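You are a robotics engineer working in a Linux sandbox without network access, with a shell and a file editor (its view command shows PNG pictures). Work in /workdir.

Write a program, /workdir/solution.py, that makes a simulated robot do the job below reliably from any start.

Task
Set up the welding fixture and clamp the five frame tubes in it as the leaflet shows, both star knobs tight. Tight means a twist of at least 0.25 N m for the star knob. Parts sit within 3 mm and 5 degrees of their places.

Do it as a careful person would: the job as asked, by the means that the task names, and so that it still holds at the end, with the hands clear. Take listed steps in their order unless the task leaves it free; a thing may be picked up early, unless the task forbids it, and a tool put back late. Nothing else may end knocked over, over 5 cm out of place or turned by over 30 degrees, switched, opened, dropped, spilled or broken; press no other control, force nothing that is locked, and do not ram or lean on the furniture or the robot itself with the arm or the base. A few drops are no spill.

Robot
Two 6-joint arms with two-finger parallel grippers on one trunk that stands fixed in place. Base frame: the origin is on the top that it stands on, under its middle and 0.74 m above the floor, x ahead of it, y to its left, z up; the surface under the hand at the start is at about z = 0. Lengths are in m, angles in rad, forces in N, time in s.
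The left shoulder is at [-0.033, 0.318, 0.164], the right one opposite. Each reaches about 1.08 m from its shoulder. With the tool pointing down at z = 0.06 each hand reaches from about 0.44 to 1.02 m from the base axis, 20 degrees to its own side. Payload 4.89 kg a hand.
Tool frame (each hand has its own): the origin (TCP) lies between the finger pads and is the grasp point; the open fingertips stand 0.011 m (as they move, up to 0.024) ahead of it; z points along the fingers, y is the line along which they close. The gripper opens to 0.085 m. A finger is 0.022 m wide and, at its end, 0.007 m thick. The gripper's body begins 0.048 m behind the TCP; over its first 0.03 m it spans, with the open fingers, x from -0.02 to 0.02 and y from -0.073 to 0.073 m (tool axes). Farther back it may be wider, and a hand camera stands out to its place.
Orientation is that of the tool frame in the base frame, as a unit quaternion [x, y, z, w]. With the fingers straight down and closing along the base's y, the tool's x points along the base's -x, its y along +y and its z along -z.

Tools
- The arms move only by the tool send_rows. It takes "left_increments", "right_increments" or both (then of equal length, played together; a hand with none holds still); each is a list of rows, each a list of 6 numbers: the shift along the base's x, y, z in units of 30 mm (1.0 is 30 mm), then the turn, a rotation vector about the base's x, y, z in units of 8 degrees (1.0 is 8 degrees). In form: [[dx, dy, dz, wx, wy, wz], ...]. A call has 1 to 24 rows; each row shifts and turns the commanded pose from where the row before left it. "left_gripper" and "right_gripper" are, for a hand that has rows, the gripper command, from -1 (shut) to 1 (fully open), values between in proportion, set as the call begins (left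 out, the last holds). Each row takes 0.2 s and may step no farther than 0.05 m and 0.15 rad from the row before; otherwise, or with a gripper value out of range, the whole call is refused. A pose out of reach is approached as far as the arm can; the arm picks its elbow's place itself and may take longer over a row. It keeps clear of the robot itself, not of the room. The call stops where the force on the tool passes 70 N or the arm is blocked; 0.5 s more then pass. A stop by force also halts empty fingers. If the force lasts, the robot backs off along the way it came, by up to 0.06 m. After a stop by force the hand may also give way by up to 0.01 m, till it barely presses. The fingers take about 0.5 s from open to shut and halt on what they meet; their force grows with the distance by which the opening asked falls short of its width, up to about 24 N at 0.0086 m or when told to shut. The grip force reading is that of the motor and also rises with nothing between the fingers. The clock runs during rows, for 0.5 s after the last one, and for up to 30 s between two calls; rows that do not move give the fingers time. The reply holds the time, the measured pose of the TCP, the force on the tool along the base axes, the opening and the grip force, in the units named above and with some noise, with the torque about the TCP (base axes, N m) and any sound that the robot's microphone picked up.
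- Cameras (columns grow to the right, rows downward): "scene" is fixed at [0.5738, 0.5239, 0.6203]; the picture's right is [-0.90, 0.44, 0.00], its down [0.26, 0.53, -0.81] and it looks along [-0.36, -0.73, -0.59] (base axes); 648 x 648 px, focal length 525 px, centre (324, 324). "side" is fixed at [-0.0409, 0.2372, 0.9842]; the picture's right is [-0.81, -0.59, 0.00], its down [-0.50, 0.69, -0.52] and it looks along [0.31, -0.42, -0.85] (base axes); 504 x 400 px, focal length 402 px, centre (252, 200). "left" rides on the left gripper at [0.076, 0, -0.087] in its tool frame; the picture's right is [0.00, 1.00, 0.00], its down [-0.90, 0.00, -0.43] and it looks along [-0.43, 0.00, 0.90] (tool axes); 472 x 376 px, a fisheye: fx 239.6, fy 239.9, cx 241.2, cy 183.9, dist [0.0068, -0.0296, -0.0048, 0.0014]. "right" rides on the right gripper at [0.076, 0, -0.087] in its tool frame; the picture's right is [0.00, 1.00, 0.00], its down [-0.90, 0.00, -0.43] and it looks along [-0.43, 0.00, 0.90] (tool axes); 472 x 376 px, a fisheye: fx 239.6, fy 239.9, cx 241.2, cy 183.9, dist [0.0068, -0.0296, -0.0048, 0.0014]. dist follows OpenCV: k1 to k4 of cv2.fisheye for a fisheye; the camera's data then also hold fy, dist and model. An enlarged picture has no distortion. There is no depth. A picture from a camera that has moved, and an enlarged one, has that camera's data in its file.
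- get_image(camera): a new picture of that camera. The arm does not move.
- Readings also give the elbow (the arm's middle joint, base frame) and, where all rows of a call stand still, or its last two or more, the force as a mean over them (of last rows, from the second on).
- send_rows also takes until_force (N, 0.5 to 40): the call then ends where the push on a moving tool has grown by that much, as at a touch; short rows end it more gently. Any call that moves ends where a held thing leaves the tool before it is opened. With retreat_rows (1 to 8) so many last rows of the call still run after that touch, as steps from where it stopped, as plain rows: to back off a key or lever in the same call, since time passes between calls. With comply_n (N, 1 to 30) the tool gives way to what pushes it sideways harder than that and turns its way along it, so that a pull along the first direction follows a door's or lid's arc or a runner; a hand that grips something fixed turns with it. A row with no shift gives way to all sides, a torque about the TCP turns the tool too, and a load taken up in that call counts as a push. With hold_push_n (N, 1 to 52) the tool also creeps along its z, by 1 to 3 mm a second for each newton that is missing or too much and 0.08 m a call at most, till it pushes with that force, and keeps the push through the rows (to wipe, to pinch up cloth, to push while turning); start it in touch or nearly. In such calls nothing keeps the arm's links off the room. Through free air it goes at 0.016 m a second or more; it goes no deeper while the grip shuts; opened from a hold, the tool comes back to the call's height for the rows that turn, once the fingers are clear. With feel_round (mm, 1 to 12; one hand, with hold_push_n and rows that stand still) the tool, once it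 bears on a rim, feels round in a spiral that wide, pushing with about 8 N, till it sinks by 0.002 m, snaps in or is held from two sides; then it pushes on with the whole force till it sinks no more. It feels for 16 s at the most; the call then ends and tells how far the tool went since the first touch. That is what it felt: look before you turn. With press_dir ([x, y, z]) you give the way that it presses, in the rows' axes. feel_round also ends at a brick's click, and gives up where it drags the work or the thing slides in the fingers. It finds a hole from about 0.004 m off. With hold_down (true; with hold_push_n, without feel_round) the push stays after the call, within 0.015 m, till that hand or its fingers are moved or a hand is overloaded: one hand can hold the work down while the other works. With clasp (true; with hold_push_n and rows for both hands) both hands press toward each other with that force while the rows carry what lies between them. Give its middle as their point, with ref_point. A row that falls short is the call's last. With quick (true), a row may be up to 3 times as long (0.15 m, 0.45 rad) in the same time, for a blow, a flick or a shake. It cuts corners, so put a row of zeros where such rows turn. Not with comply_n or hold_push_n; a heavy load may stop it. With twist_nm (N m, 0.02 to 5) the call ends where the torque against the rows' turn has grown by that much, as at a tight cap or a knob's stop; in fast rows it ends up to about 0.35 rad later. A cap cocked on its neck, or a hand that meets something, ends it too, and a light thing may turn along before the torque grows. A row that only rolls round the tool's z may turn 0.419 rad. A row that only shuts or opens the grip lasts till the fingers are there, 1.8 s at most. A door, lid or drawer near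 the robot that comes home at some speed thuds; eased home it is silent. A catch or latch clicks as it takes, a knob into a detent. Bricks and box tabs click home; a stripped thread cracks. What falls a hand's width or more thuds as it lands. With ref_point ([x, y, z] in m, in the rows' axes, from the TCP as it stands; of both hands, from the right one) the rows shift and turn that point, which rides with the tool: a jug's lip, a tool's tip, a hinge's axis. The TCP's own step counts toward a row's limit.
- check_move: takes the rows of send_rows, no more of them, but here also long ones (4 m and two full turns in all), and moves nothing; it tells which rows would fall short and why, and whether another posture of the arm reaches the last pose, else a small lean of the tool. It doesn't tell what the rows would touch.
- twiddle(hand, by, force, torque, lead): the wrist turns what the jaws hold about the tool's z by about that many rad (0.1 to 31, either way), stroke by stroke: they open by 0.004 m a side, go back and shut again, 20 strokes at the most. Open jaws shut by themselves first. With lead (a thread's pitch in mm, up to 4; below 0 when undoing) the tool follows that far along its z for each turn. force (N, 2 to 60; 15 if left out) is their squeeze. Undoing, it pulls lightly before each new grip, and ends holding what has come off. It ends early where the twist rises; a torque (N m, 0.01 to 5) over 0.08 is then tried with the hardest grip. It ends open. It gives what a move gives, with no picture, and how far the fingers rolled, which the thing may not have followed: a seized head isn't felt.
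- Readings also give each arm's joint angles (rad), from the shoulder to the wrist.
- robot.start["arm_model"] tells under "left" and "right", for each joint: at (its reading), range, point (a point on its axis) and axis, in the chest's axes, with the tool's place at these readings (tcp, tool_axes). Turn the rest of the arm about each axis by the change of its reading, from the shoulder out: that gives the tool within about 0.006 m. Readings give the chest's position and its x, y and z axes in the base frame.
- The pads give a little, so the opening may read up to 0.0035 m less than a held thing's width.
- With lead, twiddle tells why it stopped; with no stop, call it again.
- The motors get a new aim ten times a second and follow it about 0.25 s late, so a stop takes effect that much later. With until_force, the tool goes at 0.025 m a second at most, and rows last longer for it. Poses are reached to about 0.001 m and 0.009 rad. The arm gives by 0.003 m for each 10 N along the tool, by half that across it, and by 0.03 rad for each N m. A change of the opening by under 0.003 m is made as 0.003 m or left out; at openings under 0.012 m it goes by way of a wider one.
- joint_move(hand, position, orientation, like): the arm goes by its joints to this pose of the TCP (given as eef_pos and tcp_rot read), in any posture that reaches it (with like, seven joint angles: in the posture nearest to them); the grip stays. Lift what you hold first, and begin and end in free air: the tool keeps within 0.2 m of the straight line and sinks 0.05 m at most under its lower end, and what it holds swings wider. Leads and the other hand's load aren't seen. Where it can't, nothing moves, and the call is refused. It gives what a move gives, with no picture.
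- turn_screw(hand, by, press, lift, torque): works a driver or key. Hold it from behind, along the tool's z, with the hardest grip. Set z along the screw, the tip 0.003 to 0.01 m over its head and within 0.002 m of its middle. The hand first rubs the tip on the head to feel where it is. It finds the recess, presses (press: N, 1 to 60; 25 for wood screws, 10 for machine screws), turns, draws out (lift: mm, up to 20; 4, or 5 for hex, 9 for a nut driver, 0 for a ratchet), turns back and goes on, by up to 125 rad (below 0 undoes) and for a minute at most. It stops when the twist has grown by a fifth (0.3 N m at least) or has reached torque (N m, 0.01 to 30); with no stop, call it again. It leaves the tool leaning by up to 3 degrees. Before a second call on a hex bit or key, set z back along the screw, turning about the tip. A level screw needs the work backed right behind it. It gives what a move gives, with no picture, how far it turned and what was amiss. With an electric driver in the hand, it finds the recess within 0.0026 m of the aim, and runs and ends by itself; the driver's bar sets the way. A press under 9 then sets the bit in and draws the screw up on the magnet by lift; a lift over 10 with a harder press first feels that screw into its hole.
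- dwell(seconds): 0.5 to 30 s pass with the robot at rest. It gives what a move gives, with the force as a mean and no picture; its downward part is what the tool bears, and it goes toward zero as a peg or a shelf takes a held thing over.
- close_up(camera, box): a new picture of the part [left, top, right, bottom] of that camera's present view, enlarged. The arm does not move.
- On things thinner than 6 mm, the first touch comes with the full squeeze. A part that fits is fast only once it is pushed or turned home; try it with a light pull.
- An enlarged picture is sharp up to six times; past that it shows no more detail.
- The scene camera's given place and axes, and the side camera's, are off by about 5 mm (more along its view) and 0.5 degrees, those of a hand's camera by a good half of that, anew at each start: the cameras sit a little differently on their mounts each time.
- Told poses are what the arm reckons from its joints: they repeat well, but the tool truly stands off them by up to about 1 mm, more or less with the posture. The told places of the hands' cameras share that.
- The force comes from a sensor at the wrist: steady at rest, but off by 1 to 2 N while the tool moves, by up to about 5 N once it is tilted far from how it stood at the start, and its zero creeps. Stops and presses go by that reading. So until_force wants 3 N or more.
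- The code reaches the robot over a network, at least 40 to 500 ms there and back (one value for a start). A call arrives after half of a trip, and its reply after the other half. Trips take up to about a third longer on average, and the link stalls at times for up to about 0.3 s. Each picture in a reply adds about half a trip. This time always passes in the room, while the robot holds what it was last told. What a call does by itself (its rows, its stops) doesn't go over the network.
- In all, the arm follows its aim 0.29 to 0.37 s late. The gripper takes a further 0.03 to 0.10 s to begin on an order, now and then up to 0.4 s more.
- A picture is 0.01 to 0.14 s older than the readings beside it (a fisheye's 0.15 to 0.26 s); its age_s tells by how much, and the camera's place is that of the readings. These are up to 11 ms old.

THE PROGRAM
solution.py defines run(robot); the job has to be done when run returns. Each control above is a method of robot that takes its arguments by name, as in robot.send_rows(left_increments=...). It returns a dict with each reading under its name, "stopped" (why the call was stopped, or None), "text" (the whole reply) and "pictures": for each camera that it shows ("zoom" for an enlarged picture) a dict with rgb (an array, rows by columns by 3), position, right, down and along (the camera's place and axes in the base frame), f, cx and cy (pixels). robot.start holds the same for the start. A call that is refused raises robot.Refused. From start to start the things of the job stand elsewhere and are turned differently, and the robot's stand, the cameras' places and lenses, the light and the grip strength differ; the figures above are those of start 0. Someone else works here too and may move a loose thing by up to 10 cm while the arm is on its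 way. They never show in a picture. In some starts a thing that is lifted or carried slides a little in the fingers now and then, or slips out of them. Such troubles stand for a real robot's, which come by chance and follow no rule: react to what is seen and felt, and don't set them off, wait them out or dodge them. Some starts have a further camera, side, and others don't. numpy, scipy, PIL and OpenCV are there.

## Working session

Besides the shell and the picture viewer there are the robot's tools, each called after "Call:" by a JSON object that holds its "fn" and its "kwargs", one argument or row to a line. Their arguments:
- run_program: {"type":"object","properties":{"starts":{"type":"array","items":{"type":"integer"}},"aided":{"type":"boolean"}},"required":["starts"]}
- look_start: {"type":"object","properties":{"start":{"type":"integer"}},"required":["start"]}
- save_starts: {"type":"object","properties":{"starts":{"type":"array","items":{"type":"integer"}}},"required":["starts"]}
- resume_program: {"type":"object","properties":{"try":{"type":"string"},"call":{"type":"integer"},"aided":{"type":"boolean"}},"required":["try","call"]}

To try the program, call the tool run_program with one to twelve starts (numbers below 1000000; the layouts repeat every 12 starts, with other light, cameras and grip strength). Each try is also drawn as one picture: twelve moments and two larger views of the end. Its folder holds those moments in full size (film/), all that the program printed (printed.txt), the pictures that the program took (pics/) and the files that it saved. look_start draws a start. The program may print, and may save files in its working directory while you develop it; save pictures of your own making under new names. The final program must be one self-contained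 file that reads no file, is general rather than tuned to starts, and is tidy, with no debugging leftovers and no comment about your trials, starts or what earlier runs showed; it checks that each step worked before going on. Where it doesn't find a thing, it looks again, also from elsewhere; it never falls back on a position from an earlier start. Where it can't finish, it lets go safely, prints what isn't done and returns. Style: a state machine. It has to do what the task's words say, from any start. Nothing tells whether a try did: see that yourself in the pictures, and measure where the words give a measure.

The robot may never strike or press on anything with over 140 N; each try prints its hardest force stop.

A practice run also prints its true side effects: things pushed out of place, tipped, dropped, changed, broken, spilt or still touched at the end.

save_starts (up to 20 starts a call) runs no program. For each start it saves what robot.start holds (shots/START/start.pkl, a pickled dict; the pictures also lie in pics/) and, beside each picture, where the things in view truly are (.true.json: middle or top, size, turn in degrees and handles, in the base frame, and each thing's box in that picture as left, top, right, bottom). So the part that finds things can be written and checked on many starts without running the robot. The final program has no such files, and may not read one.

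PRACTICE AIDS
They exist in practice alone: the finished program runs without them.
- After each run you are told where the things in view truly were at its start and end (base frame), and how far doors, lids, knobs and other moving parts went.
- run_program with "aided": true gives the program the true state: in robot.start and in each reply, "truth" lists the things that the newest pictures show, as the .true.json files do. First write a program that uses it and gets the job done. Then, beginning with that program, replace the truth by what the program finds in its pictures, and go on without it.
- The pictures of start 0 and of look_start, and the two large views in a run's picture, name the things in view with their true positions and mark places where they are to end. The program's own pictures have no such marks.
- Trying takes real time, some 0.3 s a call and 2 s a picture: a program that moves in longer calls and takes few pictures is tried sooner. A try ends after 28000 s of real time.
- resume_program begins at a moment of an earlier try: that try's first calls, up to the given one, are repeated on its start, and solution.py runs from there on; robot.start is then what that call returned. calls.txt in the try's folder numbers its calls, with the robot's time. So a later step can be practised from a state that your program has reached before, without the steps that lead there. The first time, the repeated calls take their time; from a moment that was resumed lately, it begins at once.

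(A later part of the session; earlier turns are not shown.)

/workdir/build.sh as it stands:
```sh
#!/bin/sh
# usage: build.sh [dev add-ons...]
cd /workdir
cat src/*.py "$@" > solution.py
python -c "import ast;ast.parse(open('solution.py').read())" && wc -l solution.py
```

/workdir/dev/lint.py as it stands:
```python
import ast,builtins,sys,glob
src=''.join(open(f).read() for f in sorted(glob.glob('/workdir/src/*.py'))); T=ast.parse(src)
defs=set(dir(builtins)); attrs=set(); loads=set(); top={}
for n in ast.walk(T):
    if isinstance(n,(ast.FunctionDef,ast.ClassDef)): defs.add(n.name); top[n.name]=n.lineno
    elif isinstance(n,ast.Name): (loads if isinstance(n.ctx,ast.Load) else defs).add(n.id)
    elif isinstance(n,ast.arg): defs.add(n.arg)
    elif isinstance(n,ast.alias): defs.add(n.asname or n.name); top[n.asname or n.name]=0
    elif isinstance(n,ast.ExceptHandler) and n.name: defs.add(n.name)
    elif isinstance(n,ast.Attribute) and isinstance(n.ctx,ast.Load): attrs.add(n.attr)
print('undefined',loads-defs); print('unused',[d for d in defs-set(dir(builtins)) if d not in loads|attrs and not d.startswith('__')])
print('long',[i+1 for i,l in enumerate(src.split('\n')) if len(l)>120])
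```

```bash
cd /workdir; cat src/90_job.py
```

```text
# ------------------------------------------------------------------ the job

MOST_STEPS = 900
MOST_TROUBLES = 40
MOST_SURVEYS = 6
KNOB_LIFTS = np.linspace(0, KNOB.entry, 3)
CALIBRATION_VIEWS = ((-0.03, -0.13, DOWN, 0.0), (0.05, -0.13, leaning(1.57, 0.3), 1.57), (0, 0, leaning(0, 0.5), 0.0),
                     (0.05, 0.13, DOWN, -1.57), (-0.03, 0.13, leaning(-1.57, 0.3), -2.8))


def patch(x, y, z, radius):
    """Points spread over a level square."""
    span = np.linspace(-radius, radius, 5)
    return np.array([(x + a, y + b, z) for a in span for b in span])


def outer_points(kind, pose):
    """The points of a part that a look from above should see."""
    points = apply(pose, kind.skin)
    return points[points[:, 2] > np.median(points[:, 2]) - 0.001]


def ways_on(kind):
    """How a part may sit at its place: a bar can swivel on its stud, and a knob ride high on it."""
    if kind is KNOB:
        return [turn(Z * yaw, Z * lift) for yaw in np.radians((0, 20, 40)) for lift in KNOB_LIFTS]
    return [turn(Z * yaw) for yaw in np.radians(np.arange(-40, 41, 8))] if kind is BAR else [UPRIGHT]


def misplacement(kind, pose, place):
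    """How far and by what angle a part is off a place."""
    shift = length(apply(pose, kind.middle) - apply(place, kind.middle))
    if kind in (PIN, WASHER, KNOB):
        lean = angle(pose[:3, 2], place[:3, 2])
        return shift, min(lean, np.pi - lean) if kind is WASHER else lean
    return shift, min(length(difference(pose, place @ like)[1]) for like in kind.alike)


def fits(kind, pose, place):
    shift, turned = misplacement(kind, pose, place)
    return shift < 0.0025 and turned < 0.07


class Job:
    """A state machine: each state is a method that acts, checks, and returns the next state."""

    def __init__(self, robot):
        self.robot, self.work = robot, Workplace(robot)
        self.planner = Planner(self.work)
        self.places = leaflet_places()
        self.plan = None                # the transfer under way
        self.place = None               # the place that has just been filled
        self.views = []                 # the latest close views
        self.fresh = []                 # the parts that were found in them
        self.seen = None                # the part's pose as the hand last saw it
        self.down = None                # which way was down in the tool's frame as the part was lifted
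        self.empty_torque = None        # at the wrist, before the part was taken
        self.gauged = False
        self.lost = None                # (kind, spot) of a part that is not where it was
        self.attempts = 0               # failed ones in this transfer
        self.setbacks = 0               # troubles since the last success or survey
        self.steps = self.troubles = self.surveys = 0

    def run(self):
        state = self.find_fixture
        while state:
            state = self.step(state)

    def step(self, state):
        endings = (self.let_go, self.finish, self.report)
        self.steps += 1
        if state not in endings and (self.steps > MOST_STEPS or self.troubles > MOST_TROUBLES):
            return self.let_go
        try:
            return state()
        except (Trouble, self.robot.Refused) as trouble:
            print(f"{state.__name__}: {trouble}")
            self.troubles += 1
            self.setbacks += 1
            return endings[endings.index(state) + 1] if state in endings else self.recover

    # ---- getting to know the bench

    def find_fixture(self):
        work = self.work
        for height, hand in itertools.product((0.42, 0.52), work.hands):
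            for y in np.array([-0.45, -0.2, 0.05, -0.7]) * hand.arm.mirror[1]:
                work.call_on(hand)
                work.travel(hand, tool_down((0.38, y, height)))
                plate, share = find_plate(work.snap(hand, patch(0.42, y, 0, 0.3)))
                if share > 0.8:
                    work.plate = plate
                    work.choose_parking()
                    return self.calibrate
        print("The fixture plate was not found.")
        return self.finish

    def calibrate(self):
        """Each hand measures the plate and its own camera's mount."""
        work = self.work
        for hand in [hand for hand in work.hands if hand.plate is None]:
            views = [work.look(apply(work.plate, HOLES[length(HOLES - (x, y, 0)) < 0.11] + 0.002 * Z), 0.22, hand,
                               margin=0.02, sight=sight, yaw=yaw) for x, y, sight, yaw in CALIBRATION_VIEWS]
            views = [view for view in views if view]
            if len(views) > 1:
                plate, misfit = calibrate(hand.camera, views, work.plate, Solids(work.furniture()))
                if misfit > 0.0005:
                    raise Trouble("the plate's holes do not fit the pictures")
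                hand.plate = plate
                work.plate = turn(Z * difference(np.eye(4), plate)[1][2], (*plate[:2, 3], PLATE_TOP))
        ready = [hand for hand in work.hands if hand.plate is not None]
        if not ready:
            raise Trouble("no hand can get a good look at the plate")
        for hand in work.hands:
            if hand.plate is None:
                hand.plate, hand.camera.grey = work.plate, ready[0].camera.grey
        return self.survey

    def survey(self):
        """Look the whole bench over, each time from another side, for the parts that are not known."""
        work, views = self.work, []
        sight = leaning(2.1 * self.surveys, 0.35) if self.surveys else DOWN
        self.surveys, self.setbacks, self.lost, self.views, self.fresh = self.surveys + 1, 0, None, [], []
        standing = Solids(surroundings(work.plate) + mast())
        for row, y in enumerate(np.linspace(0.5, -0.5, 6)):
            for x in (-0.28, -0.05, 0.2)[::1 if row % 2 else -1]:
                points = apply(work.plate, patch(x, y, -0.02, 0.11))
                points = points[standing.distance(points) > 0]
                if len(points) > 3:
                    points[:, 2] = ground(work.plate, points) + 0.02
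                    views.append(work.look(points, 0.36, margin=0.08, sight=sight))
        views = [view for view in views if view]
        corners = apply(work.plate, [(x, y, 0) for x in BENCH[0] for y in BENCH[1]])
        self.take_stock(views, Chart(corners.min(0)[:2], corners.max(0)[:2], work.plate), FOUND)
        return self.choose

    def search(self):
        """Look from all sides at the spot where a part went missing."""
        work, (kind, spot) = self.work, self.lost
        points = patch(spot[0], spot[1], 0, 0.07)
        points[:, 2] = ground(work.plate, points) + 0.03
        sights = [DOWN] + [leaning(azimuth, 0.5) for azimuth in np.arange(3) * 2.1 + 0.9 * self.troubles]
        views = [work.look(points, 0.28 + kind.size / 2, margin=0.08 + kind.size / 2, sight=sight) for sight in sights]
        self.views, self.lost, reach = [view for view in views if view], None, 0.2 + kind.size
        self.fresh = self.take_stock(self.views, Chart(spot[:2] - reach, spot[:2] + reach, work.plate), 0.7)
        found = sum(part.kind is kind for part in work.parts) == kind.count
        return self.choose if found or self.surveys >= MOST_SURVEYS else self.survey

    def take_stock(self, views, chart, sure):
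        """Forget loose parts that are gone from their spots. Returns the missing ones that are found."""
        work, found = self.work, []
        for part in [part for part in work.parts if part.place is None and chart.covers(part.middle)]:
            near, solids = showing(views, part.kind, part.pose), Solids(work.things(but=part))
            in_sight = any(view.sees(outer_points(part.kind, part.pose), solids).all() for view in near)
            if in_sight and refined(part.kind, part.pose, near, solids).score < 0.5 * part.score:
                work.parts.remove(part)
        for kind in KINDS:
            missing = kind.count - sum(part.kind is kind for part in work.parts)
            if missing:
                guesses = [work.plate @ place.pose @ way for place in self.wanted(kind) for way in ways_on(kind)]
                parts = find_parts(kind, missing, views, chart, work.plate, work.things(), guesses, sure)
                work.parts += parts
                found += [part for part in parts if not self.adopt(part)]
        return found

    def adopt(self, part):
        """Leave a part where it is found if that is its place."""
        for place in self.wanted(part.kind):
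            pose = self.work.plate @ place.pose
            if any(fits(part.kind, part.pose, shifted(pose, Z * lift)) for lift in KNOB_LIFTS * (part.kind is KNOB)):
                part.place, place.part, place.done = place, part, part.kind is not KNOB
                return True
        return False

    def forget(self, part):
        """Have a part searched for."""
        self.work.parts.remove(part)
        if part.place:
            part.place.part = None
        self.lost = part.kind, part.middle

    # ---- one transfer

    def open_places(self):
        """The places that the leaflet's present step still has to fill."""
        waiting = [place for place in self.places if not place.done]
        return [place for place in waiting if place.step == waiting[0].step]

    def wanted(self, kind):
        return [place for place in self.open_places() if place.kind is kind and place.part is None]

    def choose(self):
        """Decide what comes next. Whatever lies astray on the plate is cleared first."""
        work, places = self.work, self.open_places()
        self.plan, self.attempts = None, 0
        if not places:
            return self.finish
        if self.setbacks > 5 and self.surveys < MOST_SURVEYS:
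            return self.survey
        self.place = next((place for place in places if place.part), None)
        if self.place:
            return self.tighten if self.place.kind is KNOB else self.verify
        loose = [part for part in work.parts if part.place is None]
        astray = [part for part in loose if over(PLATE, work.plate, part.middle)]
        due = [part for part in loose if part.kind is places[0].kind]
        parts = astray[:1] or [part for part in due if part in self.fresh] or due
        if not parts:
            print(f"No {places[0].kind.name} is known.")
            return self.survey if self.surveys < MOST_SURVEYS else self.finish
        self.plan = self.planner.best(parts, self.wanted(parts[0].kind), work.hands)
        if self.plan is None:
            self.forget(parts[0])
            raise Trouble(f"no hand can get hold of the {parts[0].kind.name}")
        return self.approach if self.plan.part in self.fresh else self.inspect

    def inspect(self):
        """Look at the part closely, for it may have been moved, and plan anew with what is seen."""
        work, hand, part = self.work, self.plan.hand, self.plan.part
        kind, pick = part.kind, self.plan.pick.pose
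        view = work.look(outer_points(kind, part.pose), 0.2 + kind.size, hand, margin=0.08,
                         sight=leaning(np.arctan2(pick[1, 1], pick[0, 1]), 0.3),
                         yaw=np.arctan2(-pick[1, 0], -pick[0, 0]))
        if view is None:
            raise Trouble(f"the {hand.name} hand cannot get a look at the {kind.name}")
        seen = refined(kind, part.pose, [view], Solids(work.things(but=part)))
        if seen.score < max(FOUND, 0.75 * part.score) or misplacement(kind, seen.pose, part.pose)[0] > 0.01:
            self.plan = None
            self.forget(part)
            raise Trouble(f"the {kind.name} does not show as it did")
        part.pose, self.views, self.fresh = seen.pose, [view], [part]
        self.plan = self.planner.plan(hand, part, [self.plan.goal], self.plan.cost + 3)
        return self.approach if self.plan else self.choose

    def approach(self):
        """Hover over the part and measure it once more from there."""
        work, plan = self.work, self.plan
        hand, part, kind = plan.hand, plan.part, plan.part.kind
        work.call_on(hand)
        hand.grip(plan.pick.opening)
        work.travel(hand, plan.pick.hover)
        points = outer_points(kind, part.pose)
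        points = points[length(points - plan.pick.pose[:3, 3]) < 0.09]
        view = work.snap(hand, widened(points, 0.02))
        solids = Solids(work.things(but=part))
        play = NEARLY_LYING if kind is BLOCK else LYING
        self.seen = fit(kind, part.pose, self.views + [view], solids, play, reaches=(0.004, 0.002, 0.001))
        self.views, self.fresh = [], []
        if score(kind, self.seen, [view], solids) < 0.45 * part.score:
            raise Trouble(f"the {kind.name} does not show where it should be")
        return self.grasp

    def grasp(self):
        work, plan = self.work, self.plan
        hand, part = plan.hand, plan.part
        target = self.seen @ plan.grip
        above_it = shifted(target, 0.028 * unit(Z - target[2, 1] * target[:3, 1]))
        hand.line(shifted(above_it, Z * (plan.pick.lift - 0.028)))
        self.empty_torque = hand.wrist_torque
        if hand.line(above_it, until_force=6) or hand.line(target, step=0.003, until_force=5):
            short = hand.pose[2, 3] - target[2, 3]
            if short > 0.003:
                raise Trouble(f"the fingers met something {1000 * short:.0f} mm above the {part.kind.name}")
            hand.line(shifted(hand.aim, Z * 0.0012))
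        hand.grip(0)
        if abs(hand.width - plan.width) > 0.005:
            raise Trouble(f"the fingers shut to {1000 * hand.width:.0f} mm on the {part.kind.name}")
        work.parts.remove(part)
        shift, vector = difference(np.eye(4), inverse(target) @ hand.pose)      # the pads centre the part
        part.pose = inverse(plan.grip @ turn(vector * Y, shift * (X + Z)))
        hand.held, hand.held_width = part, hand.width
        self.down, self.gauged = -hand.pose[2, :3], False
        return self.lift

    def lift(self):
        """Lift the part into free air. One that does not come as it should is left where it was."""
        hand, kind, pick = self.plan.hand, self.plan.part.kind, self.plan.pick
        lying = hand.aim @ hand.held.pose
        lifted, *onward = (shifted(lying, offset) for offset in pick.way_out)
        stuck = hand.lower(lifted, 25, step=0.01)
        if stuck or kind is LONG_TUBE and imbalance(hand, self.empty_torque) > 0.02:
            hand.lower(lying, 12, step=0.003)
            self.open_hand(hand, pick.opening, hand.load)
            raise Trouble(f"the {kind.name} {'is stuck' if stuck else 'hangs out of balance'}")
        if any(hand.lower(pose, 6) for pose in onward):
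            raise Trouble(f"the {kind.name} met something as it was drawn out")
        return self.carry

    def carry(self):
        self.work.travel(self.plan.hand, self.plan.drop.hover)
        self.plan.hand.check_hold()
        return self.seat if self.gauged else self.gauge

    def gauge(self):
        """See whether the part has slid in the fingers, and allow for it."""
        work, plan = self.work, self.plan
        hand, part, kind = plan.hand, plan.part, plan.part.kind
        points = apply(hand.load, kind.skin)
        view = work.snap(hand, widened(points[length(points - hand.pose[:3, 3]) < 0.1], 0.012))
        hand.check_hold()
        pose = slide(kind, hand.load, view, (self.down, -hand.pose[2, :3]))
        self.gauged = True
        if pose is None:
            return self.seat
        pitch = length(difference(hand.load, pose)[1])
        part.pose = inverse(hand.pose) @ pose
        print(f"The {kind.name} has slid in the fingers.")
        if plan.place is None or pitch < 0.1:
            self.plan = self.planner.plan(hand, part, [plan.goal], plan.cost + 3) or plan
        return self.put_aside if self.plan is plan else self.carry

    def put_aside(self):
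        """Put the held part on the bench to take it afresh: back where it lay, if that was on the bench."""
        hand, part, plate = self.plan.hand, self.plan.part, self.work.plate
        plan = None
        if self.plan.place and apply(self.seen, part.kind.corners)[:, 2].min() < 0.002:
            plan = self.planner.plan(hand, part, [Goal(inverse(plate) @ self.seen[None])], 2 * DEAREST)
        plan = plan or self.planner.relay(part, self.wanted(part.kind), [hand])
        if plan is None:
            print(f"There is no spot to put the {part.kind.name} down.")
            return self.let_go
        self.plan, self.attempts = plan, 0
        return self.carry

    def seat(self):
        plan = self.plan
        hand, kind = plan.hand, plan.part.kind
        target = hand.plate @ plan.target
        if plan.place is None:
            set_down(hand, target)
        elif kind in TUBES:
            outward = hand.plate[:3, :3] @ np.sign(plan.target[:3, 3] * (1, 1, 0))
            leans = np.sign(hand.pose[:3, 2] @ target[:3, 2] + 1e-9)
            lay_tube(hand, target, outward, leans * (-1) ** self.attempts)
        elif kind is KNOB:
            start_thread(hand, target, feel=self.attempts > 0)
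        else:
            push_home(hand, target)
        return self.release

    def release(self):
        plan = self.plan
        self.open_hand(plan.hand, plan.drop.opening, self.work.plate @ plan.target)
        if plan.place:
            plan.part.place, plan.place.part = plan.place, plan.part
        if plan.hand.line(shifted(plan.hand.aim, Z * plan.drop.lift), until_force=15):
            raise Trouble("the hand caught on something as it rose")
        return self.choose

    def open_hand(self, hand, opening, pose):
        """Let go of the held part, which stays at that pose."""
        hand.grip(opening)
        hand.take_bearings()
        part, hand.held = hand.held, None
        part.pose = pose
        self.work.parts.append(part)

    def verify(self):
        """See that the part is in its place."""
        work, place = self.work, self.place
        part, kind = place.part, place.kind
        view = work.look(outer_points(kind, part.pose), 0.17 + kind.size, margin=0.03)
        if view is None:
            raise Trouble(f"no hand can get a look at the {kind.name}")
        plate = next(hand.plate for hand in work.hands if hand.camera is view.camera)
        target = plate @ inverse(work.plate) @ part.pose
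        seen = refined(kind, target, [view], Solids(work.things(but=part)))
        if seen.score < FOUND or not fits(kind, seen.pose, target):
            self.forget(part)
            raise Trouble(f"the {kind.name} does not show in its place")
        place.done, self.setbacks = True, 0
        return self.choose

    def tighten(self):
        """Turn a knob that has been started on its stud until it is tight."""
        work, place = self.work, self.place
        hand, spot = self.planner.wrench(place)
        work.call_on(hand)
        hand.grip(spot.opening)
        work.travel(hand, spot.hover)
        try:
            if hand.line(spot.pose, step=0.005, until_force=6):
                raise Trouble("the fingers met something above the knob")
            screw_down(hand)
            check_knob(hand, hand.plate @ place.pose)
        except Trouble:
            self.forget(place.part)
            raise
        place.done, self.setbacks = True, 0
        work.rise(hand)
        return self.choose

    # ---- when something goes wrong, and at the end

    def get_clear(self, hand):
        """Find out whether a hand still holds its part, and lift it."""
        hand.follow([hand.aim] * 2)
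        hand.aim = hand.pose
        if hand.held and not hand.holds():
            self.lost = hand.held.kind, self.work.whereabouts(hand.held)
            hand.held = self.plan = None
        if not hand.held and hand.opening == 0:
            hand.grip(hand.width + 0.012)
        self.work.rise(hand)

    def recover(self):
        """Get clear and take the job up again."""
        work = self.work
        for hand in work.hands:
            self.get_clear(hand)
        if work.plate is None:
            return self.find_fixture
        if any(hand.plate is None for hand in work.hands):
            return self.calibrate
        plan = self.plan
        if plan and plan.hand.held:
            self.attempts, self.gauged = self.attempts + 1, False
            if plan.place and self.attempts < 2 + (plan.part.kind in TUBES):
                return self.carry
            work.spurned.append((plan.hand, plan.drop.pose))
            return self.put_aside
        if plan and plan.part.place is None:
            work.spurned.append((plan.hand, plan.pick.pose))
            self.forget(plan.part)
        self.plan = None
        return self.search if self.lost else self.choose

    def let_go(self):
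        """The job cannot be finished: set down gently what is held."""
        for hand in self.work.hands:
            self.get_clear(hand)
            if hand.held:
                plan = self.planner.relay(hand.held, [], [hand])
                if plan:
                    with suppress(Trouble):
                        self.work.travel(hand, plan.drop.hover)
                hand.line(shifted(hand.aim, -Z * hand.aim[2, 3]), step=0.004, until_force=4)
                self.open_hand(hand, hand.width + 0.012, hand.load)
        return self.finish

    def finish(self):
        for hand in self.work.hands:
            self.work.rise(hand)
            self.work.park(hand)
        return self.report

    def report(self):
        undone = [place.label for place in self.places if not place.done]
        print("Not done: " + "; ".join(undone) if undone else "The fixture is set up and both knobs are tight.")


def run(robot):
    Job(robot).run()
```

```bash
cd /workdir
./build.sh; python dev/lint.py; cp solution.py dev/plain_v1.py; grep -n "dropper\|trace" solution.py | head; df -h /workdir | tail -1
```

```text
2335 solution.py
undefined set()
unused ['_']
long []
/dev/vda        252G  8.4G   73G  11% /
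```

Call:
{"fn": "run_program", "kwargs": {
  "starts": [100,101,102,103,104,105,106,107,108,109,110,111]
}}

```text
start 100: the program ran to its end; ended at 1648 s after 702 calls; force stops 0; side effects: none; picture: runs/021_start100/film.png
truly, at the start (base frame, m): corner block middle [0.259, -0.079, 0.021], turned -77.0 degrees; corner block middle [0.377, -0.26, 0.022], turned -90.0 degrees; corner block middle [0.482, -0.155, 0.022], turned -90.0 degrees; corner block middle [0.627, -0.16, 0.019], turned 106.0 degrees; stop pin middle [0.364, -0.061, 0.026], turned -138.0 degrees; stop pin middle [0.104, -0.077, 0.026], turned 34.0 degrees; stop pin middle [0.45, -0.031, 0.026], turned 72.0 degrees; stop pin middle [0.056, -0.212, 0.026], turned -88.0 degrees; long tube middle [0.219, -0.374, 0.013], turned -95.0 degrees; long tube middle [0.231, -0.722, 0.013], turned -90.0 degrees; short tube middle [0.058, -0.779, 0.013], turned -88.0 degrees; short tube middle [0.106, -0.578, 0.013], turned -135.0 degrees; short tube middle [0.38, -0.858, 0.013], turned -82.0 degrees; clamp bar middle [0.455, -0.905, 0.005], turned -86.0 degrees; thick washer middle [0.315, -1.093, 0.004], turned 112.0 degrees; clamp bar middle [0.627, -0.937, 0.005], turned -49.0 degrees
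truly, at the end (base frame, m): corner block middle [0.33, -0.69, 0.044], turned -180.0 degrees; corner block middle [0.48, -0.39, 0.044], turned 0.0 degrees; corner block middle [0.48, -0.69, 0.044], turned -90.0 degrees; corner block middle [0.33, -0.39, 0.044], turned 90.0 degrees; stop pin middle [0.405, -0.515, 0.052], turned 151.0 degrees; stop pin middle [0.405, -0.415, 0.052], turned -74.0 degrees; stop pin middle [0.405, -0.565, 0.052], turned 4.0 degrees; stop pin middle [0.406, -0.665, 0.052], turned 81.0 degrees; long tube middle [0.33, -0.541, 0.053], turned 90.0 degrees; long tube middle [0.481, -0.54, 0.053], turned -90.0 degrees; short tube middle [0.406, -0.389, 0.053], turned 0.0 degrees; short tube middle [0.406, -0.54, 0.053], turned 0.0 degrees; short tube middle [0.406, -0.69, 0.053], turned 0.0 degrees; clamp bar middle [0.406, -0.465, 0.07], turned -180.0 degrees; thick washer middle [0.406, -0.615, 0.079], turned 129.0 degrees; clamp bar middle [0.405, -0.615, 0.07], turned 0.0 degrees
approach: the short tube does not show where it should be
inspect: the stop pin does not show as it did
The fixture is set up and both knobs are tight.

start 101: the program ran to its end; ended at 2840 s after 1330 calls; force stops 0; side effects: none; picture: runs/021_start101/film.png
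truly, at the start (base frame, m): corner block middle [0.617, 0.251, 0.019], turned -126.0 degrees; corner block middle [0.377, 0.14, 0.022], turned -90.0 degrees; corner block middle [0.482, 0.245, 0.022], turned -90.0 degrees; corner block middle [0.623, 0.144, 0.019], turned 168.0 degrees; stop pin middle [0.464, 0.072, 0.026], turned -40.0 degrees; stop pin middle [0.172, 0.036, 0.026], turned 84.0 degrees; stop pin middle [0.112, -0.119, 0.026], turned -140.0 degrees; stop pin middle [0.402, 0.27, 0.03], turned 101.0 degrees; long tube middle [0.227, 0.059, 0.013], turned -90.0 degrees; long tube middle [0.24, -0.309, 0.013], turned -91.0 degrees; short tube middle [0.308, -0.476, 0.013], turned -98.0 degrees; short tube middle [0.106, -0.291, 0.013], turned 110.0 degrees; short tube middle [0.212, -0.663, 0.013], turned -4.0 degrees; clamp bar middle [0.441, -0.421, 0.005], turned -13.0 degrees; thick washer middle [0.174, -0.498, 0.004], turned -35.0 degrees; clamp bar middle [0.622, -0.535, 0.005], turned 153.0 degrees
truly, at the end (base frame, m): corner block middle [0.33, -0.29, 0.044], turned -180.0 degrees; corner block middle [0.33, 0.01, 0.044], turned 90.0 degrees; corner block middle [0.48, 0.01, 0.044], turned 0.0 degrees; corner block middle [0.48, -0.29, 0.044], turned -90.0 degrees; stop pin middle [0.405, -0.015, 0.052], turned -21.0 degrees; stop pin middle [0.405, -0.115, 0.052], turned 55.0 degrees; stop pin middle [0.405, -0.265, 0.052], turned -164.0 degrees; stop pin middle [0.405, -0.165, 0.052], turned 69.0 degrees; long tube middle [0.329, -0.141, 0.053], turned -90.0 degrees; long tube middle [0.481, -0.139, 0.053], turned -90.0 degrees; short tube middle [0.406, 0.011, 0.053], turned 0.0 degrees; short tube middle [0.106, -0.291,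 0.013], turned 110.0 degrees; short tube middle [0.406, -0.29, 0.053], turned 0.0 degrees; clamp bar middle [0.441, -0.421, 0.005], turned -13.0 degrees; thick washer middle [0.174, -0.498, 0.004], turned -35.0 degrees; clamp bar middle [0.622, -0.535, 0.005], turned 153.0 degrees
inspect: the corner block does not show as it did
choose: no hand can get hold of the short tube
choose: no hand can get hold of the short tube
choose: no hand can get hold of the short tube
choose: no hand can get hold of the short tube
choose: no hand can get hold of the short tube
choose: no hand can get hold of the short tube
choose: no hand can get hold of the short tube
choose: no hand can get hold of the short tube
choose: no hand can get hold of the short tube
choose: no hand can get hold of the short tube
choose: no hand can get hold of the short tube
choose: no hand can get hold of the short tube
choose: no hand can get hold of the short tube
choose: no hand can get hold of the short tube
choose: no hand can get hold of the short tube
choose: no hand can get hold of the short tube
choose: no hand can get hold of the short tube
choose: no hand can get hold of the short tube
choose: no hand can get hold of the short tube
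choose: no hand can get hold of the short tube
choose: no hand can get hold of the short tube
choose: no hand can get hold of the short tube
choose: no hand can get hold of the short tube
choose: no hand can get hold of the short tube
choose: no hand can get hold of the short tube
choose: no hand can get hold of the short tube
choose: no hand can get hold of the short tube
choose: no hand can get hold of the short tube
choose: no hand can get hold of the short tube
choose: no hand can get hold of the short tube
choose: no hand can get hold of the short tube
choose: no hand can get hold of the short tube
choose: no hand can get hold of the short tube
choose: no hand can get hold of the short tube
choose: no hand can get hold of the short tube
choose: no hand can get hold of the short tube
choose: no hand can get hold of the short tube
choose: no hand can get hold of the short tube
choose: no hand can get hold of the short tube
choose: no hand can get hold of the short tube
Not done: step 6, short tube 1 of 1; step 7, clamp bar 1 of 2; step 7, clamp bar 2 of 2; step 8, thick washer 1 of 2; step 8, thick washer 2 of 2; step 9, star knob 1 of 2; step 9, star knob 2 of 2

start 102: the program ran to its end; ended at 1665 s after 722 calls; force stops 1, the hardest at 70 N; side effects: none; picture: runs/021_start102/film.png
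truly, at the start (base frame, m): corner block middle [0.377, -0.055, 0.022], turned -90.0 degrees; corner block middle [0.068, -0.159, 0.019], turned -46.0 degrees; corner block middle [0.56, -0.014, 0.019], turned 118.0 degrees; corner block middle [0.482, -0.16, 0.022], turned -90.0 degrees; stop pin middle [0.342, 0.039, 0.026], turned -118.0 degrees; stop pin middle [0.186, -0.031, 0.026], turned 106.0 degrees; stop pin middle [0.6, -0.149, 0.026], turned 3.0 degrees; stop pin middle [0.141, -0.293, 0.026], turned 169.0 degrees; long tube middle [0.231, -0.258, 0.013], turned -90.0 degrees; long tube middle [0.084, -0.64, 0.013], turned -112.0 degrees; short tube middle [0.215, -0.505, 0.013], turned 74.0 degrees; short tube middle [0.328, -0.854, 0.013], turned 10.0 degrees; short tube middle [0.511, -0.783, 0.013], turned 88.0 degrees; clamp bar middle [0.452, -0.734, 0.005], turned -97.0 degrees; thick washer middle [0.235, -0.641, 0.004], turned 7.0 degrees; clamp bar middle [0.622, -0.849, 0.005], turned 101.0 degrees
truly, at the end (base frame, m): corner block middle [0.48, -0.59, 0.044], turned -90.0 degrees; corner block middle [0.33, -0.59, 0.044], turned -180.0 degrees; corner block middle [0.33, -0.29, 0.044], turned 90.0 degrees; corner block middle [0.48, -0.29, 0.044], turned 0.0 degrees; stop pin middle [0.405, -0.315, 0.052], turned 132.0 degrees; stop pin middle [0.405, -0.465, 0.052], turned 14.0 degrees; stop pin middle [0.405, -0.415, 0.052], turned -34.0 degrees; stop pin middle [0.405, -0.565, 0.052], turned 12.0 degrees; long tube middle [0.481, -0.44, 0.053], turned -90.0 degrees; long tube middle [0.329, -0.439, 0.053], turned -90.0 degrees; short tube middle [0.404, -0.439, 0.053], turned -180.0 degrees; short tube middle [0.404, -0.289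, 0.053], turned 0.0 degrees; short tube middle [0.404, -0.59, 0.053], turned -180.0 degrees; clamp bar middle [0.405, -0.514, 0.07], turned 0.0 degrees; thick washer middle [0.405, -0.515, 0.079], turned 64.0 degrees; clamp bar middle [0.406, -0.364, 0.07], turned -180.0 degrees
approach: the corner block does not show where it should be
grasp: the fingers met something 19 mm above the long tube
inspect: the stop pin does not show as it did
The fixture is set up and both knobs are tight.

start 103: the program ran to its end; ended at 2770 s after 1096 calls; force stops 0; side effects: none; picture: runs/021_start103/film.png
truly, at the start (base frame, m): corner block middle [0.377, -0.155, 0.022], turned -90.0 degrees; corner block middle [0.59, -0.206, 0.019], turned -109.0 degrees; corner block middle [0.506, -0.06, 0.019], turned -139.0 degrees; corner block middle [0.482, -0.26, 0.022], turned -90.0 degrees; stop pin middle [0.176, -0.127, 0.026], turned 173.0 degrees; stop pin middle [0.344, -0.322, 0.026], turned -16.0 degrees; stop pin middle [0.173, -0.568, 0.026], turned 136.0 degrees; stop pin middle [0.155, -0.496, 0.026], turned 161.0 degrees; long tube middle [0.224, -0.315, 0.013], turned -89.0 degrees; long tube middle [0.135, -0.799, 0.013], turned 9.0 degrees; short tube middle [0.476, -1.057, 0.013], turned 13.0 degrees; short tube middle [0.376, -0.813, 0.013], turned -37.0 degrees; short tube middle [0.335, -0.967, 0.013], turned 171.0 degrees; clamp bar middle [0.46, -0.88, 0.005], turned -90.0 degrees; thick washer middle [0.222, -0.874, 0.004], turned 66.0 degrees; clamp bar middle [0.593, -0.915, 0.005], turned -71.0 degrees
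truly, at the end (base frame, m): corner block middle [0.33, -0.69, 0.044], turned -180.0 degrees; corner block middle [0.33, -0.39, 0.044], turned 90.0 degrees; corner block middle [0.48, -0.69, 0.044], turned -90.0 degrees; corner block middle [0.48, -0.39, 0.044], turned 0.0 degrees; stop pin middle [0.405, -0.515, 0.052], turned 105.0 degrees; stop pin middle [0.405, -0.565, 0.052], turned -49.0 degrees; stop pin middle [0.406, -0.665, 0.052], turned 78.0 degrees; stop pin middle [0.405, -0.415, 0.052], turned 136.0 degrees; long tube middle [0.33, -0.539, 0.053], turned 90.0 degrees; long tube middle [0.481, -0.54, 0.053], turned 90.0 degrees; short tube middle [0.406, -0.54, 0.053], turned 0.0 degrees; short tube middle [0.404, -0.691, 0.053], turned 0.0 degrees; short tube middle [0.404, -0.389, 0.053], turned 0.0 degrees; clamp bar middle [0.405, -0.616, 0.07], turned 0.0 degrees; thick washer middle [0.405, -0.615, 0.079], turned 87.0 degrees; clamp bar middle [0.405, -0.464, 0.07], turned 0.0 degrees
grasp: the fingers met something 11 mm above the stop pin
The stop pin has slid in the fingers.
No star knob is known.
carry: the right arm did not get where it was sent (stopped in row 9 (right hand): the held thing left the tool; the commanded pose is now the measured one)
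lift: the star knob is not in the fingers
The star knob has slid in the fingers.
inspect: the star knob does not show as it did
approach: the star knob does not show where it should be
No star knob is known.
lift: the star knob is not in the fingers
approach: the star knob does not show where it should be
The fixture is set up and both knobs are tight.

start 104: the program ran to its end; ended at 1964 s after 746 calls; force stops 0; side effects: none; picture: runs/021_start104/film.png
truly, at the start (base frame, m): corner block middle [0.377, -0.055, 0.022], turned -90.0 degrees; corner block middle [0.377, -0.16, 0.022], turned -90.0 degrees; corner block middle [0.594, -0.159, 0.019], turned -131.0 degrees; corner block middle [0.482, -0.16, 0.022], turned -90.0 degrees; stop pin middle [0.143, -0.049, 0.026], turned -5.0 degrees; stop pin middle [0.488, -0.227, 0.026], turned -83.0 degrees; stop pin middle [0.326, 0.04, 0.026], turned 112.0 degrees; stop pin middle [0.579, 0.006, 0.012], turned -86.0 degrees; long tube middle [0.233, -0.234, 0.013], turned -88.0 degrees; long tube middle [0.234, -0.609, 0.013], turned -89.0 degrees; short tube middle [0.353, -0.748, 0.013], turned -72.0 degrees; short tube middle [0.141, -0.576, 0.013], turned 41.0 degrees; short tube middle [0.138, -0.761, 0.013], turned 0.0 degrees; clamp bar middle [0.515, -0.774, 0.005], turned -79.0 degrees; thick washer middle [0.072, -0.662, 0.004], turned -151.0 degrees; clamp bar middle [0.639, -0.798, 0.005], turned 69.0 degrees
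truly, at the end (base frame, m): corner block middle [0.48, -0.29, 0.044], turned 0.0 degrees; corner block middle [0.48, -0.59, 0.044], turned -90.0 degrees; corner block middle [0.33, -0.29, 0.044], turned 90.0 degrees; corner block middle [0.33, -0.59, 0.044], turned -180.0 degrees; stop pin middle [0.405, -0.415, 0.052], turned -83.0 degrees; stop pin middle [0.405, -0.315, 0.052], turned -102.0 degrees; stop pin middle [0.405, -0.465, 0.052], turned 99.0 degrees; stop pin middle [0.405, -0.565, 0.052], turned 180.0 degrees; long tube middle [0.481, -0.44, 0.053], turned -90.0 degrees; long tube middle [0.329, -0.439, 0.053], turned -90.0 degrees; short tube middle [0.406, -0.591, 0.053], turned 0.0 degrees; short tube middle [0.404, -0.441, 0.053], turned -180.0 degrees; short tube middle [0.406, -0.289, 0.053], turned -180.0 degrees; clamp bar middle [0.405, -0.515, 0.07], turned 0.0 degrees; thick washer middle [0.405, -0.515, 0.079], turned -158.0 degrees; clamp bar middle [0.405, -0.365, 0.07], turned 180.0 degrees
inspect: the corner block does not show as it did
lift: the stop pin is not in the fingers
The stop pin has slid in the fingers.
The stop pin has slid in the fingers.
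The fixture is set up and both knobs are tight.

start 105: the program ran to its end; ended at 1842 s after 686 calls; force stops 0; side effects: none; picture: runs/021_start105/film.png
truly, at the start (base frame, m): corner block middle [0.582, -0.163, 0.019], turned -144.0 degrees; corner block middle [0.377, -0.26, 0.022], turned -90.0 degrees; corner block middle [0.482, -0.155, 0.022], turned -90.0 degrees; corner block middle [0.087, -0.259, 0.019], turned -142.0 degrees; stop pin middle [0.182, -0.235, 0.026], turned -114.0 degrees; stop pin middle [0.548, -0.259, 0.026], turned -56.0 degrees; stop pin middle [0.221, -0.071, 0.026], turned 149.0 degrees; stop pin middle [0.177, -0.467, 0.026], turned -130.0 degrees; long tube middle [0.24, -0.359, 0.013], turned -87.0 degrees; long tube middle [0.107, -0.711, 0.013], turned -66.0 degrees; short tube middle [0.251, -0.757, 0.013], turned -53.0 degrees; short tube middle [0.341, -0.845, 0.013], turned -95.0 degrees; short tube middle [0.389, -0.892, 0.013], turned -92.0 degrees; clamp bar middle [0.48, -1.018, 0.005], turned -65.0 degrees; thick washer middle [0.238, -0.985, 0.004], turned 35.0 degrees; clamp bar middle [0.634, -0.921, 0.005], turned 88.0 degrees
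truly, at the end (base frame, m): corner block middle [0.33, -0.69, 0.044], turned -180.0 degrees; corner block middle [0.48, -0.39, 0.044], turned 0.0 degrees; corner block middle [0.48, -0.69, 0.044], turned -90.0 degrees; corner block middle [0.33, -0.39, 0.044], turned 90.0 degrees; stop pin middle [0.405, -0.415, 0.052], turned -66.0 degrees; stop pin middle [0.405, -0.515, 0.052], turned -91.0 degrees; stop pin middle [0.405, -0.565, 0.052], turned 71.0 degrees; stop pin middle [0.405, -0.665, 0.052], turned -36.0 degrees; long tube middle [0.33, -0.539, 0.053], turned 90.0 degrees; long tube middle [0.481, -0.54, 0.053], turned 90.0 degrees; short tube middle [0.406, -0.541, 0.053], turned 0.0 degrees; short tube middle [0.406, -0.389, 0.053], turned 180.0 degrees; short tube middle [0.404, -0.691, 0.053], turned -180.0 degrees; clamp bar middle [0.404, -0.616, 0.07], turned 0.0 degrees; thick washer middle [0.405, -0.616, 0.079], turned 88.0 degrees; clamp bar middle [0.406, -0.466, 0.07], turned 0.0 degrees
inspect: the corner block does not show as it did
grasp: the fingers shut to 0 mm on the short tube
inspect: the stop pin does not show as it did
The fixture is set up and both knobs are tight.

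start 106: the program ran to its end; ended at 1856 s after 758 calls; force stops 0; side effects: none; picture: runs/021_start106/film.png
truly, at the start (base frame, m): corner block middle [0.107, -0.078, 0.019], turned 47.0 degrees; corner block middle [0.377, -0.16, 0.022], turned -90.0 degrees; corner block middle [0.67, -0.145, 0.019], turned 75.0 degrees; corner block middle [0.662, -0.018, 0.019], turned -179.0 degrees; stop pin middle [0.232, -0.046, 0.026], turned 39.0 degrees; stop pin middle [0.186, 0.006, 0.026], turned -58.0 degrees; stop pin middle [0.18, -0.307, 0.026], turned -26.0 degrees; stop pin middle [0.178, -0.507, 0.026], turned -174.0 degrees; long tube middle [0.231, -0.258, 0.013], turned -90.0 degrees; long tube middle [0.231, -0.622, 0.013], turned -90.0 degrees; short tube middle [0.145, -0.634, 0.013], turned 50.0 degrees; short tube middle [0.3, -0.748, 0.013], turned 78.0 degrees; short tube middle [0.16, -0.93, 0.013], turned -169.0 degrees; clamp bar middle [0.458, -0.78, 0.005], turned 91.0 degrees; thick washer middle [0.391, -0.8, 0.004], turned 85.0 degrees; clamp bar middle [0.582, -0.809, 0.005], turned 42.0 degrees
truly, at the end (base frame, m): corner block middle [0.48, -0.59, 0.044], turned -90.0 degrees; corner block middle [0.48, -0.29, 0.044], turned 0.0 degrees; corner block middle [0.33, -0.59, 0.044], turned -180.0 degrees; corner block middle [0.33, -0.29, 0.044], turned 90.0 degrees; stop pin middle [0.405, -0.415, 0.052], turned -24.0 degrees; stop pin middle [0.405, -0.465, 0.052], turned -113.0 degrees; stop pin middle [0.405, -0.315, 0.052], turned -4.0 degrees; stop pin middle [0.405, -0.565, 0.052], turned 124.0 degrees; long tube middle [0.329, -0.439, 0.053], turned 90.0 degrees; long tube middle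 [0.481, -0.441, 0.053], turned -90.0 degrees; short tube middle [0.406, -0.44, 0.053], turned -180.0 degrees; short tube middle [0.404, -0.59, 0.053], turned 0.0 degrees; short tube middle [0.404, -0.289, 0.053], turned 0.0 degrees; clamp bar middle [0.405, -0.515, 0.07], turned 180.0 degrees; thick washer middle [0.405, -0.515, 0.079], turned 104.0 degrees; clamp bar middle [0.405, -0.365, 0.07], turned 0.0 degrees
lift: the corner block is not in the fingers
approach: the short tube does not show where it should be
lift: the stop pin is not in the fingers
inspect: the stop pin does not show as it did
lift: the thick washer is not in the fingers
The star knob has slid in the fingers.
The fixture is set up and both knobs are tight.

start 107: the program ran to its end; ended at 1694 s after 720 calls; force stops 0; side effects: none; picture: runs/021_start107/film.png
truly, at the start (base frame, m): corner block middle [0.571, 0.236, 0.019], turned 90.0 degrees; corner block middle [0.377, 0.24, 0.022], turned -90.0 degrees; corner block middle [0.523, 0.4, 0.022], turned 165.0 degrees; corner block middle [0.482, 0.24, 0.022], turned -90.0 degrees; stop pin middle [0.172, 0.174, 0.026], turned -101.0 degrees; stop pin middle [0.225, 0.422, 0.026], turned -160.0 degrees; stop pin middle [0.167, -0.086, 0.026], turned 137.0 degrees; stop pin middle [0.312, 0.441, 0.026], turned -149.0 degrees; long tube middle [0.235, 0.163, 0.013], turned -86.0 degrees; long tube middle [0.231, -0.222, 0.013], turned -90.0 degrees; short tube middle [0.277, -0.299, 0.013], turned -79.0 degrees; short tube middle [0.108, -0.177, 0.013], turned 104.0 degrees; short tube middle [0.55, -0.288, 0.013], turned -10.0 degrees; clamp bar middle [0.444, -0.394, 0.005], turned -95.0 degrees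; thick washer middle [0.148, -0.304, 0.004], turned 137.0 degrees; clamp bar middle [0.6, -0.412, 0.005], turned -45.0 degrees
truly, at the end (base frame, m): corner block middle [0.48, -0.19, 0.044], turned -90.0 degrees; corner block middle [0.48, 0.11, 0.044], turned 0.0 degrees; corner block middle [0.33, -0.19, 0.044], turned -180.0 degrees; corner block middle [0.33, 0.11, 0.044], turned 90.0 degrees; stop pin middle [0.405, -0.065, 0.052], turned -144.0 degrees; stop pin middle [0.405, -0.165, 0.052], turned 142.0 degrees; stop pin middle [0.405, -0.015, 0.052], turned 166.0 degrees; stop pin middle [0.405, 0.085, 0.052], turned 98.0 degrees; long tube middle [0.329, -0.04, 0.053], turned -90.0 degrees; long tube middle [0.481, -0.041, 0.052], turned -90.0 degrees; short tube middle [0.406, -0.191, 0.053], turned 0.0 degrees; short tube middle [0.404, 0.111, 0.053], turned -180.0 degrees; short tube middle [0.405, -0.04, 0.053], turned 0.0 degrees; clamp bar middle [0.406, 0.035, 0.07], turned 0.0 degrees; thick washer middle [0.404, -0.115, 0.079], turned 143.0 degrees; clamp bar middle [0.405, -0.115, 0.07], turned 0.0 degrees
inspect: the corner block does not show as it did
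grasp: the fingers shut to 0 mm on the corner block
The fixture is set up and both knobs are tight.

start 108: the program ran to its end; ended at 1832 s after 693 calls; force stops 0; side effects: none; picture: runs/021_start108/film.png
truly, at the start (base frame, m): corner block middle [0.377, 0.045, 0.022], turned -90.0 degrees; corner block middle [0.377, -0.06, 0.022], turned -90.0 degrees; corner block middle [0.638, -0.007, 0.019], turned 79.0 degrees; corner block middle [0.482, -0.06, 0.022], turned -90.0 degrees; stop pin middle [0.123, 0.025, 0.026], turned 50.0 degrees; stop pin middle [0.598, 0.095, 0.026], turned 173.0 degrees; stop pin middle [0.573, -0.061, 0.026], turned 86.0 degrees; stop pin middle [0.24, -0.19, 0.026], turned 90.0 degrees; long tube middle [0.126, -0.205, 0.013], turned -66.0 degrees; long tube middle [0.219, -0.544, 0.013], turned -83.0 degrees; short tube middle [0.312, -0.601, 0.013], turned 55.0 degrees; short tube middle [0.315, -0.865, 0.013], turned -72.0 degrees; short tube middle [0.393, -0.652, 0.013], turned -95.0 degrees; clamp bar middle [0.468, -0.649, 0.005], turned -90.0 degrees; thick washer middle [0.213, -0.759, 0.004], turned 160.0 degrees; clamp bar middle [0.597, -0.668, 0.005], turned -162.0 degrees
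truly, at the end (base frame, m): corner block middle [0.48, -0.49, 0.044], turned -90.0 degrees; corner block middle [0.33, -0.19, 0.044], turned 90.0 degrees; corner block middle [0.33, -0.49, 0.044], turned -180.0 degrees; corner block middle [0.48, -0.19, 0.044], turned 0.0 degrees; stop pin middle [0.405, -0.365, 0.052], turned -18.0 degrees; stop pin middle [0.405, -0.215, 0.052], turned 133.0 degrees; stop pin middle [0.405, -0.315, 0.052], turned 72.0 degrees; stop pin middle [0.405, -0.465, 0.052], turned -39.0 degrees; long tube middle [0.329, -0.34, 0.053], turned -90.0 degrees; long tube middle [0.481, -0.34, 0.053], turned 90.0 degrees; short tube middle [0.406, -0.339, 0.053], turned 180.0 degrees; short tube middle [0.404, -0.189, 0.053], turned 0.0 degrees; short tube middle [0.404, -0.491, 0.053], turned -180.0 degrees; clamp bar middle [0.406, -0.414, 0.07], turned 0.0 degrees; thick washer middle [0.406, -0.415, 0.079], turned -125.0 degrees; clamp bar middle [0.405, -0.265, 0.07], turned -180.0 degrees
approach: the long tube does not show where it should be
The fixture is set up and both knobs are tight.

start 109: the program ran to its end; ended at 1735 s after 724 calls; force stops 0; side effects: none; picture: runs/021_start109/film.png
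truly, at the start (base frame, m): corner block middle [0.162, -0.253, 0.019], turned -8.0 degrees; corner block middle [0.377, -0.16, 0.022], turned -90.0 degrees; corner block middle [0.659, -0.134, 0.019], turned 98.0 degrees; corner block middle [0.482, -0.16, 0.022], turned -90.0 degrees; stop pin middle [0.547, -0.028, 0.026], turned 36.0 degrees; stop pin middle [0.515, 0.026, 0.012], turned -29.0 degrees; stop pin middle [0.447, 0.093, 0.012], turned -157.0 degrees; stop pin middle [0.119, -0.086, 0.026], turned 171.0 degrees; long tube middle [0.227, -0.273, 0.013], turned -89.0 degrees; long tube middle [0.235, -0.643, 0.013], turned -85.0 degrees; short tube middle [0.145, -0.827, 0.013], turned -83.0 degrees; short tube middle [0.167, -0.547, 0.013], turned 97.0 degrees; short tube middle [0.349, -0.875, 0.013], turned -26.0 degrees; clamp bar middle [0.455, -0.772, 0.005], turned -90.0 degrees; thick washer middle [0.227, -0.852, 0.004], turned -156.0 degrees; clamp bar middle [0.563, -0.741, 0.005], turned -59.0 degrees
truly, at the end (base frame, m): corner block middle [0.33, -0.29, 0.044], turned 90.0 degrees; corner block middle [0.48, -0.59, 0.044], turned -90.0 degrees; corner block middle [0.33, -0.59, 0.044], turned -180.0 degrees; corner block middle [0.48, -0.29, 0.044], turned 0.0 degrees; stop pin middle [0.405, -0.415, 0.052], turned -31.0 degrees; stop pin middle [0.405, -0.315, 0.052], turned -145.0 degrees; stop pin middle [0.406, -0.565, 0.052], turned 168.0 degrees; stop pin middle [0.406, -0.465, 0.052], turned 80.0 degrees; long tube middle [0.329, -0.439, 0.053], turned 90.0 degrees; long tube middle [0.481, -0.44, 0.053], turned -90.0 degrees; short tube middle [0.404, -0.289, 0.053], turned 0.0 degrees; short tube middle [0.404,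 -0.439, 0.053], turned 180.0 degrees; short tube middle [0.404, -0.59, 0.053], turned 0.0 degrees; clamp bar middle [0.406, -0.365, 0.07], turned 0.0 degrees; thick washer middle [0.406, -0.515, 0.079], turned -77.0 degrees; clamp bar middle [0.406, -0.514, 0.07], turned 0.0 degrees
The corner block has slid in the fingers.
inspect: the stop pin does not show as it did
The stop pin has slid in the fingers.
lift: the thick washer is not in the fingers
The fixture is set up and both knobs are tight.

start 110: the program ran to its end; ended at 1720 s after 708 calls; force stops 0; side effects: none; picture: runs/021_start110/film.png
truly, at the start (base frame, m): corner block middle [0.105, 0.072, 0.019], turned 61.0 degrees; corner block middle [0.377, 0.19, 0.022], turned -90.0 degrees; corner block middle [0.606, 0.222, 0.019], turned 179.0 degrees; corner block middle [0.482, 0.19, 0.022], turned -90.0 degrees; stop pin middle [0.546, 0.308, 0.026], turned -165.0 degrees; stop pin middle [0.409, 0.403, 0.012], turned -3.0 degrees; stop pin middle [0.173, -0.05, 0.026], turned 58.0 degrees; stop pin middle [0.102, 0.21, 0.026], turned 62.0 degrees; long tube middle [0.231, 0.092, 0.013], turned -90.0 degrees; long tube middle [0.23, -0.262, 0.013], turned -93.0 degrees; short tube middle [0.135, -0.235, 0.013], turned 95.0 degrees; short tube middle [0.303, -0.42, 0.013], turned -102.0 degrees; short tube middle [0.4, -0.403, 0.013], turned -92.0 degrees; clamp bar middle [0.48, -0.617, 0.005], turned 1.0 degrees; thick washer middle [0.222, -0.546, 0.004], turned -104.0 degrees; clamp bar middle [0.595, -0.464, 0.005], turned 32.0 degrees
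truly, at the end (base frame, m): corner block middle [0.48, -0.24, 0.044], turned -90.0 degrees; corner block middle [0.48, 0.06, 0.044], turned 0.0 degrees; corner block middle [0.33, -0.24, 0.044], turned 180.0 degrees; corner block middle [0.33, 0.06, 0.044], turned 90.0 degrees; stop pin middle [0.405, -0.115, 0.052], turned 139.0 degrees; stop pin middle [0.405, -0.215, 0.052], turned 121.0 degrees; stop pin middle [0.405, -0.065, 0.052], turned 81.0 degrees; stop pin middle [0.405, 0.035, 0.052], turned 45.0 degrees; long tube middle [0.481, -0.091, 0.053], turned -90.0 degrees; long tube middle [0.329, -0.089, 0.053], turned -90.0 degrees; short tube middle [0.406, -0.241, 0.053], turned 180.0 degrees; short tube middle [0.406, 0.061, 0.053], turned 0.0 degrees; short tube middle [0.406, -0.09, 0.053], turned 180.0 degrees; clamp bar middle [0.405, -0.165, 0.07], turned 0.0 degrees; thick washer middle [0.405, -0.166, 0.079], turned -122.0 degrees; clamp bar middle [0.405, -0.015, 0.07], turned 0.0 degrees
inspect: the corner block does not show as it did
The fixture is set up and both knobs are tight.

start 111: the program ran to its end; ended at 1826 s after 704 calls; force stops 0; side effects: none; picture: runs/021_start111/film.png
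truly, at the start (base frame, m): corner block middle [0.377, 0.345, 0.022], turned -90.0 degrees; corner block middle [0.377, 0.24, 0.022], turned -90.0 degrees; corner block middle [0.558, 0.35, 0.02], turned 103.0 degrees; corner block middle [0.482, 0.24, 0.022], turned -90.0 degrees; stop pin middle [0.159, 0.115, 0.026], turned -102.0 degrees; stop pin middle [0.101, 0.195, 0.026], turned -49.0 degrees; stop pin middle [0.14, 0.252, 0.026], turned 74.0 degrees; stop pin middle [0.371, 0.421, 0.026], turned -128.0 degrees; long tube middle [0.226, 0.13, 0.013], turned -93.0 degrees; long tube middle [0.231, -0.214, 0.013], turned -96.0 degrees; short tube middle [0.211, -0.46, 0.013], turned -116.0 degrees; short tube middle [0.404, -0.349, 0.013], turned -98.0 degrees; short tube middle [0.406, -0.551, 0.013], turned 8.0 degrees; clamp bar middle [0.466, -0.398, 0.005], turned -90.0 degrees; thick washer middle [0.106, -0.148, 0.004], turned -152.0 degrees; clamp bar middle [0.583, -0.398, 0.005], turned -74.0 degrees
truly, at the end (base frame, m): corner block middle [0.48, -0.19, 0.044], turned -90.0 degrees; corner block middle [0.48, 0.11, 0.044], turned 0.0 degrees; corner block middle [0.33, -0.19, 0.044], turned 180.0 degrees; corner block middle [0.33, 0.11, 0.044], turned 90.0 degrees; stop pin middle [0.405, -0.015, 0.052], turned -137.0 degrees; stop pin middle [0.405, 0.085, 0.052], turned -66.0 degrees; stop pin middle [0.405, -0.065, 0.052], turned 45.0 degrees; stop pin middle [0.405, -0.165, 0.052], turned 119.0 degrees; long tube middle [0.329, -0.041, 0.053], turned -90.0 degrees; long tube middle [0.481, -0.04, 0.053], turned -90.0 degrees; short tube middle [0.406, -0.04, 0.053], turned 0.0 degrees; short tube middle [0.406, 0.111, 0.053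], turned 0.0 degrees; short tube middle [0.404, -0.191, 0.053], turned 0.0 degrees; clamp bar middle [0.406, -0.114, 0.07], turned -180.0 degrees; thick washer middle [0.406, -0.115, 0.079], turned 143.0 degrees; clamp bar middle [0.406, 0.035, 0.07], turned 0.0 degrees
inspect: the corner block does not show as it did
The fixture is set up and both knobs are tight.
```

```bash
cd /workdir
ls runs/021_start102 runs/021_start102/pics | head -30; grep -n -i "force\b.*70\|passed\|stopped" runs/021_start102/calls.txt | head -20; head -5 runs/021_start102/calls.txt | cut -c1-300
```

```text
runs/021_start102:
calls.txt
film
film.png
pics
printed.txt
solution.py

runs/021_start102/pics:
000_left.json
000_left.png
000_right.json
000_right.png
000_scene.json
000_scene.png
000_side.json
000_side.png
005_zoom.json
005_zoom.png
010_zoom.json
010_zoom.png
014_zoom.json
014_zoom.png
018_zoom.json
018_zoom.png
022_zoom.json
022_zoom.png
026_zoom.json
026_zoom.png
036_zoom.json
1 4.7 s send_rows
2 9.0 s send_rows
3 10.0 s send_rows
4 10.1 s close_up
5 12.3 s send_rows
```

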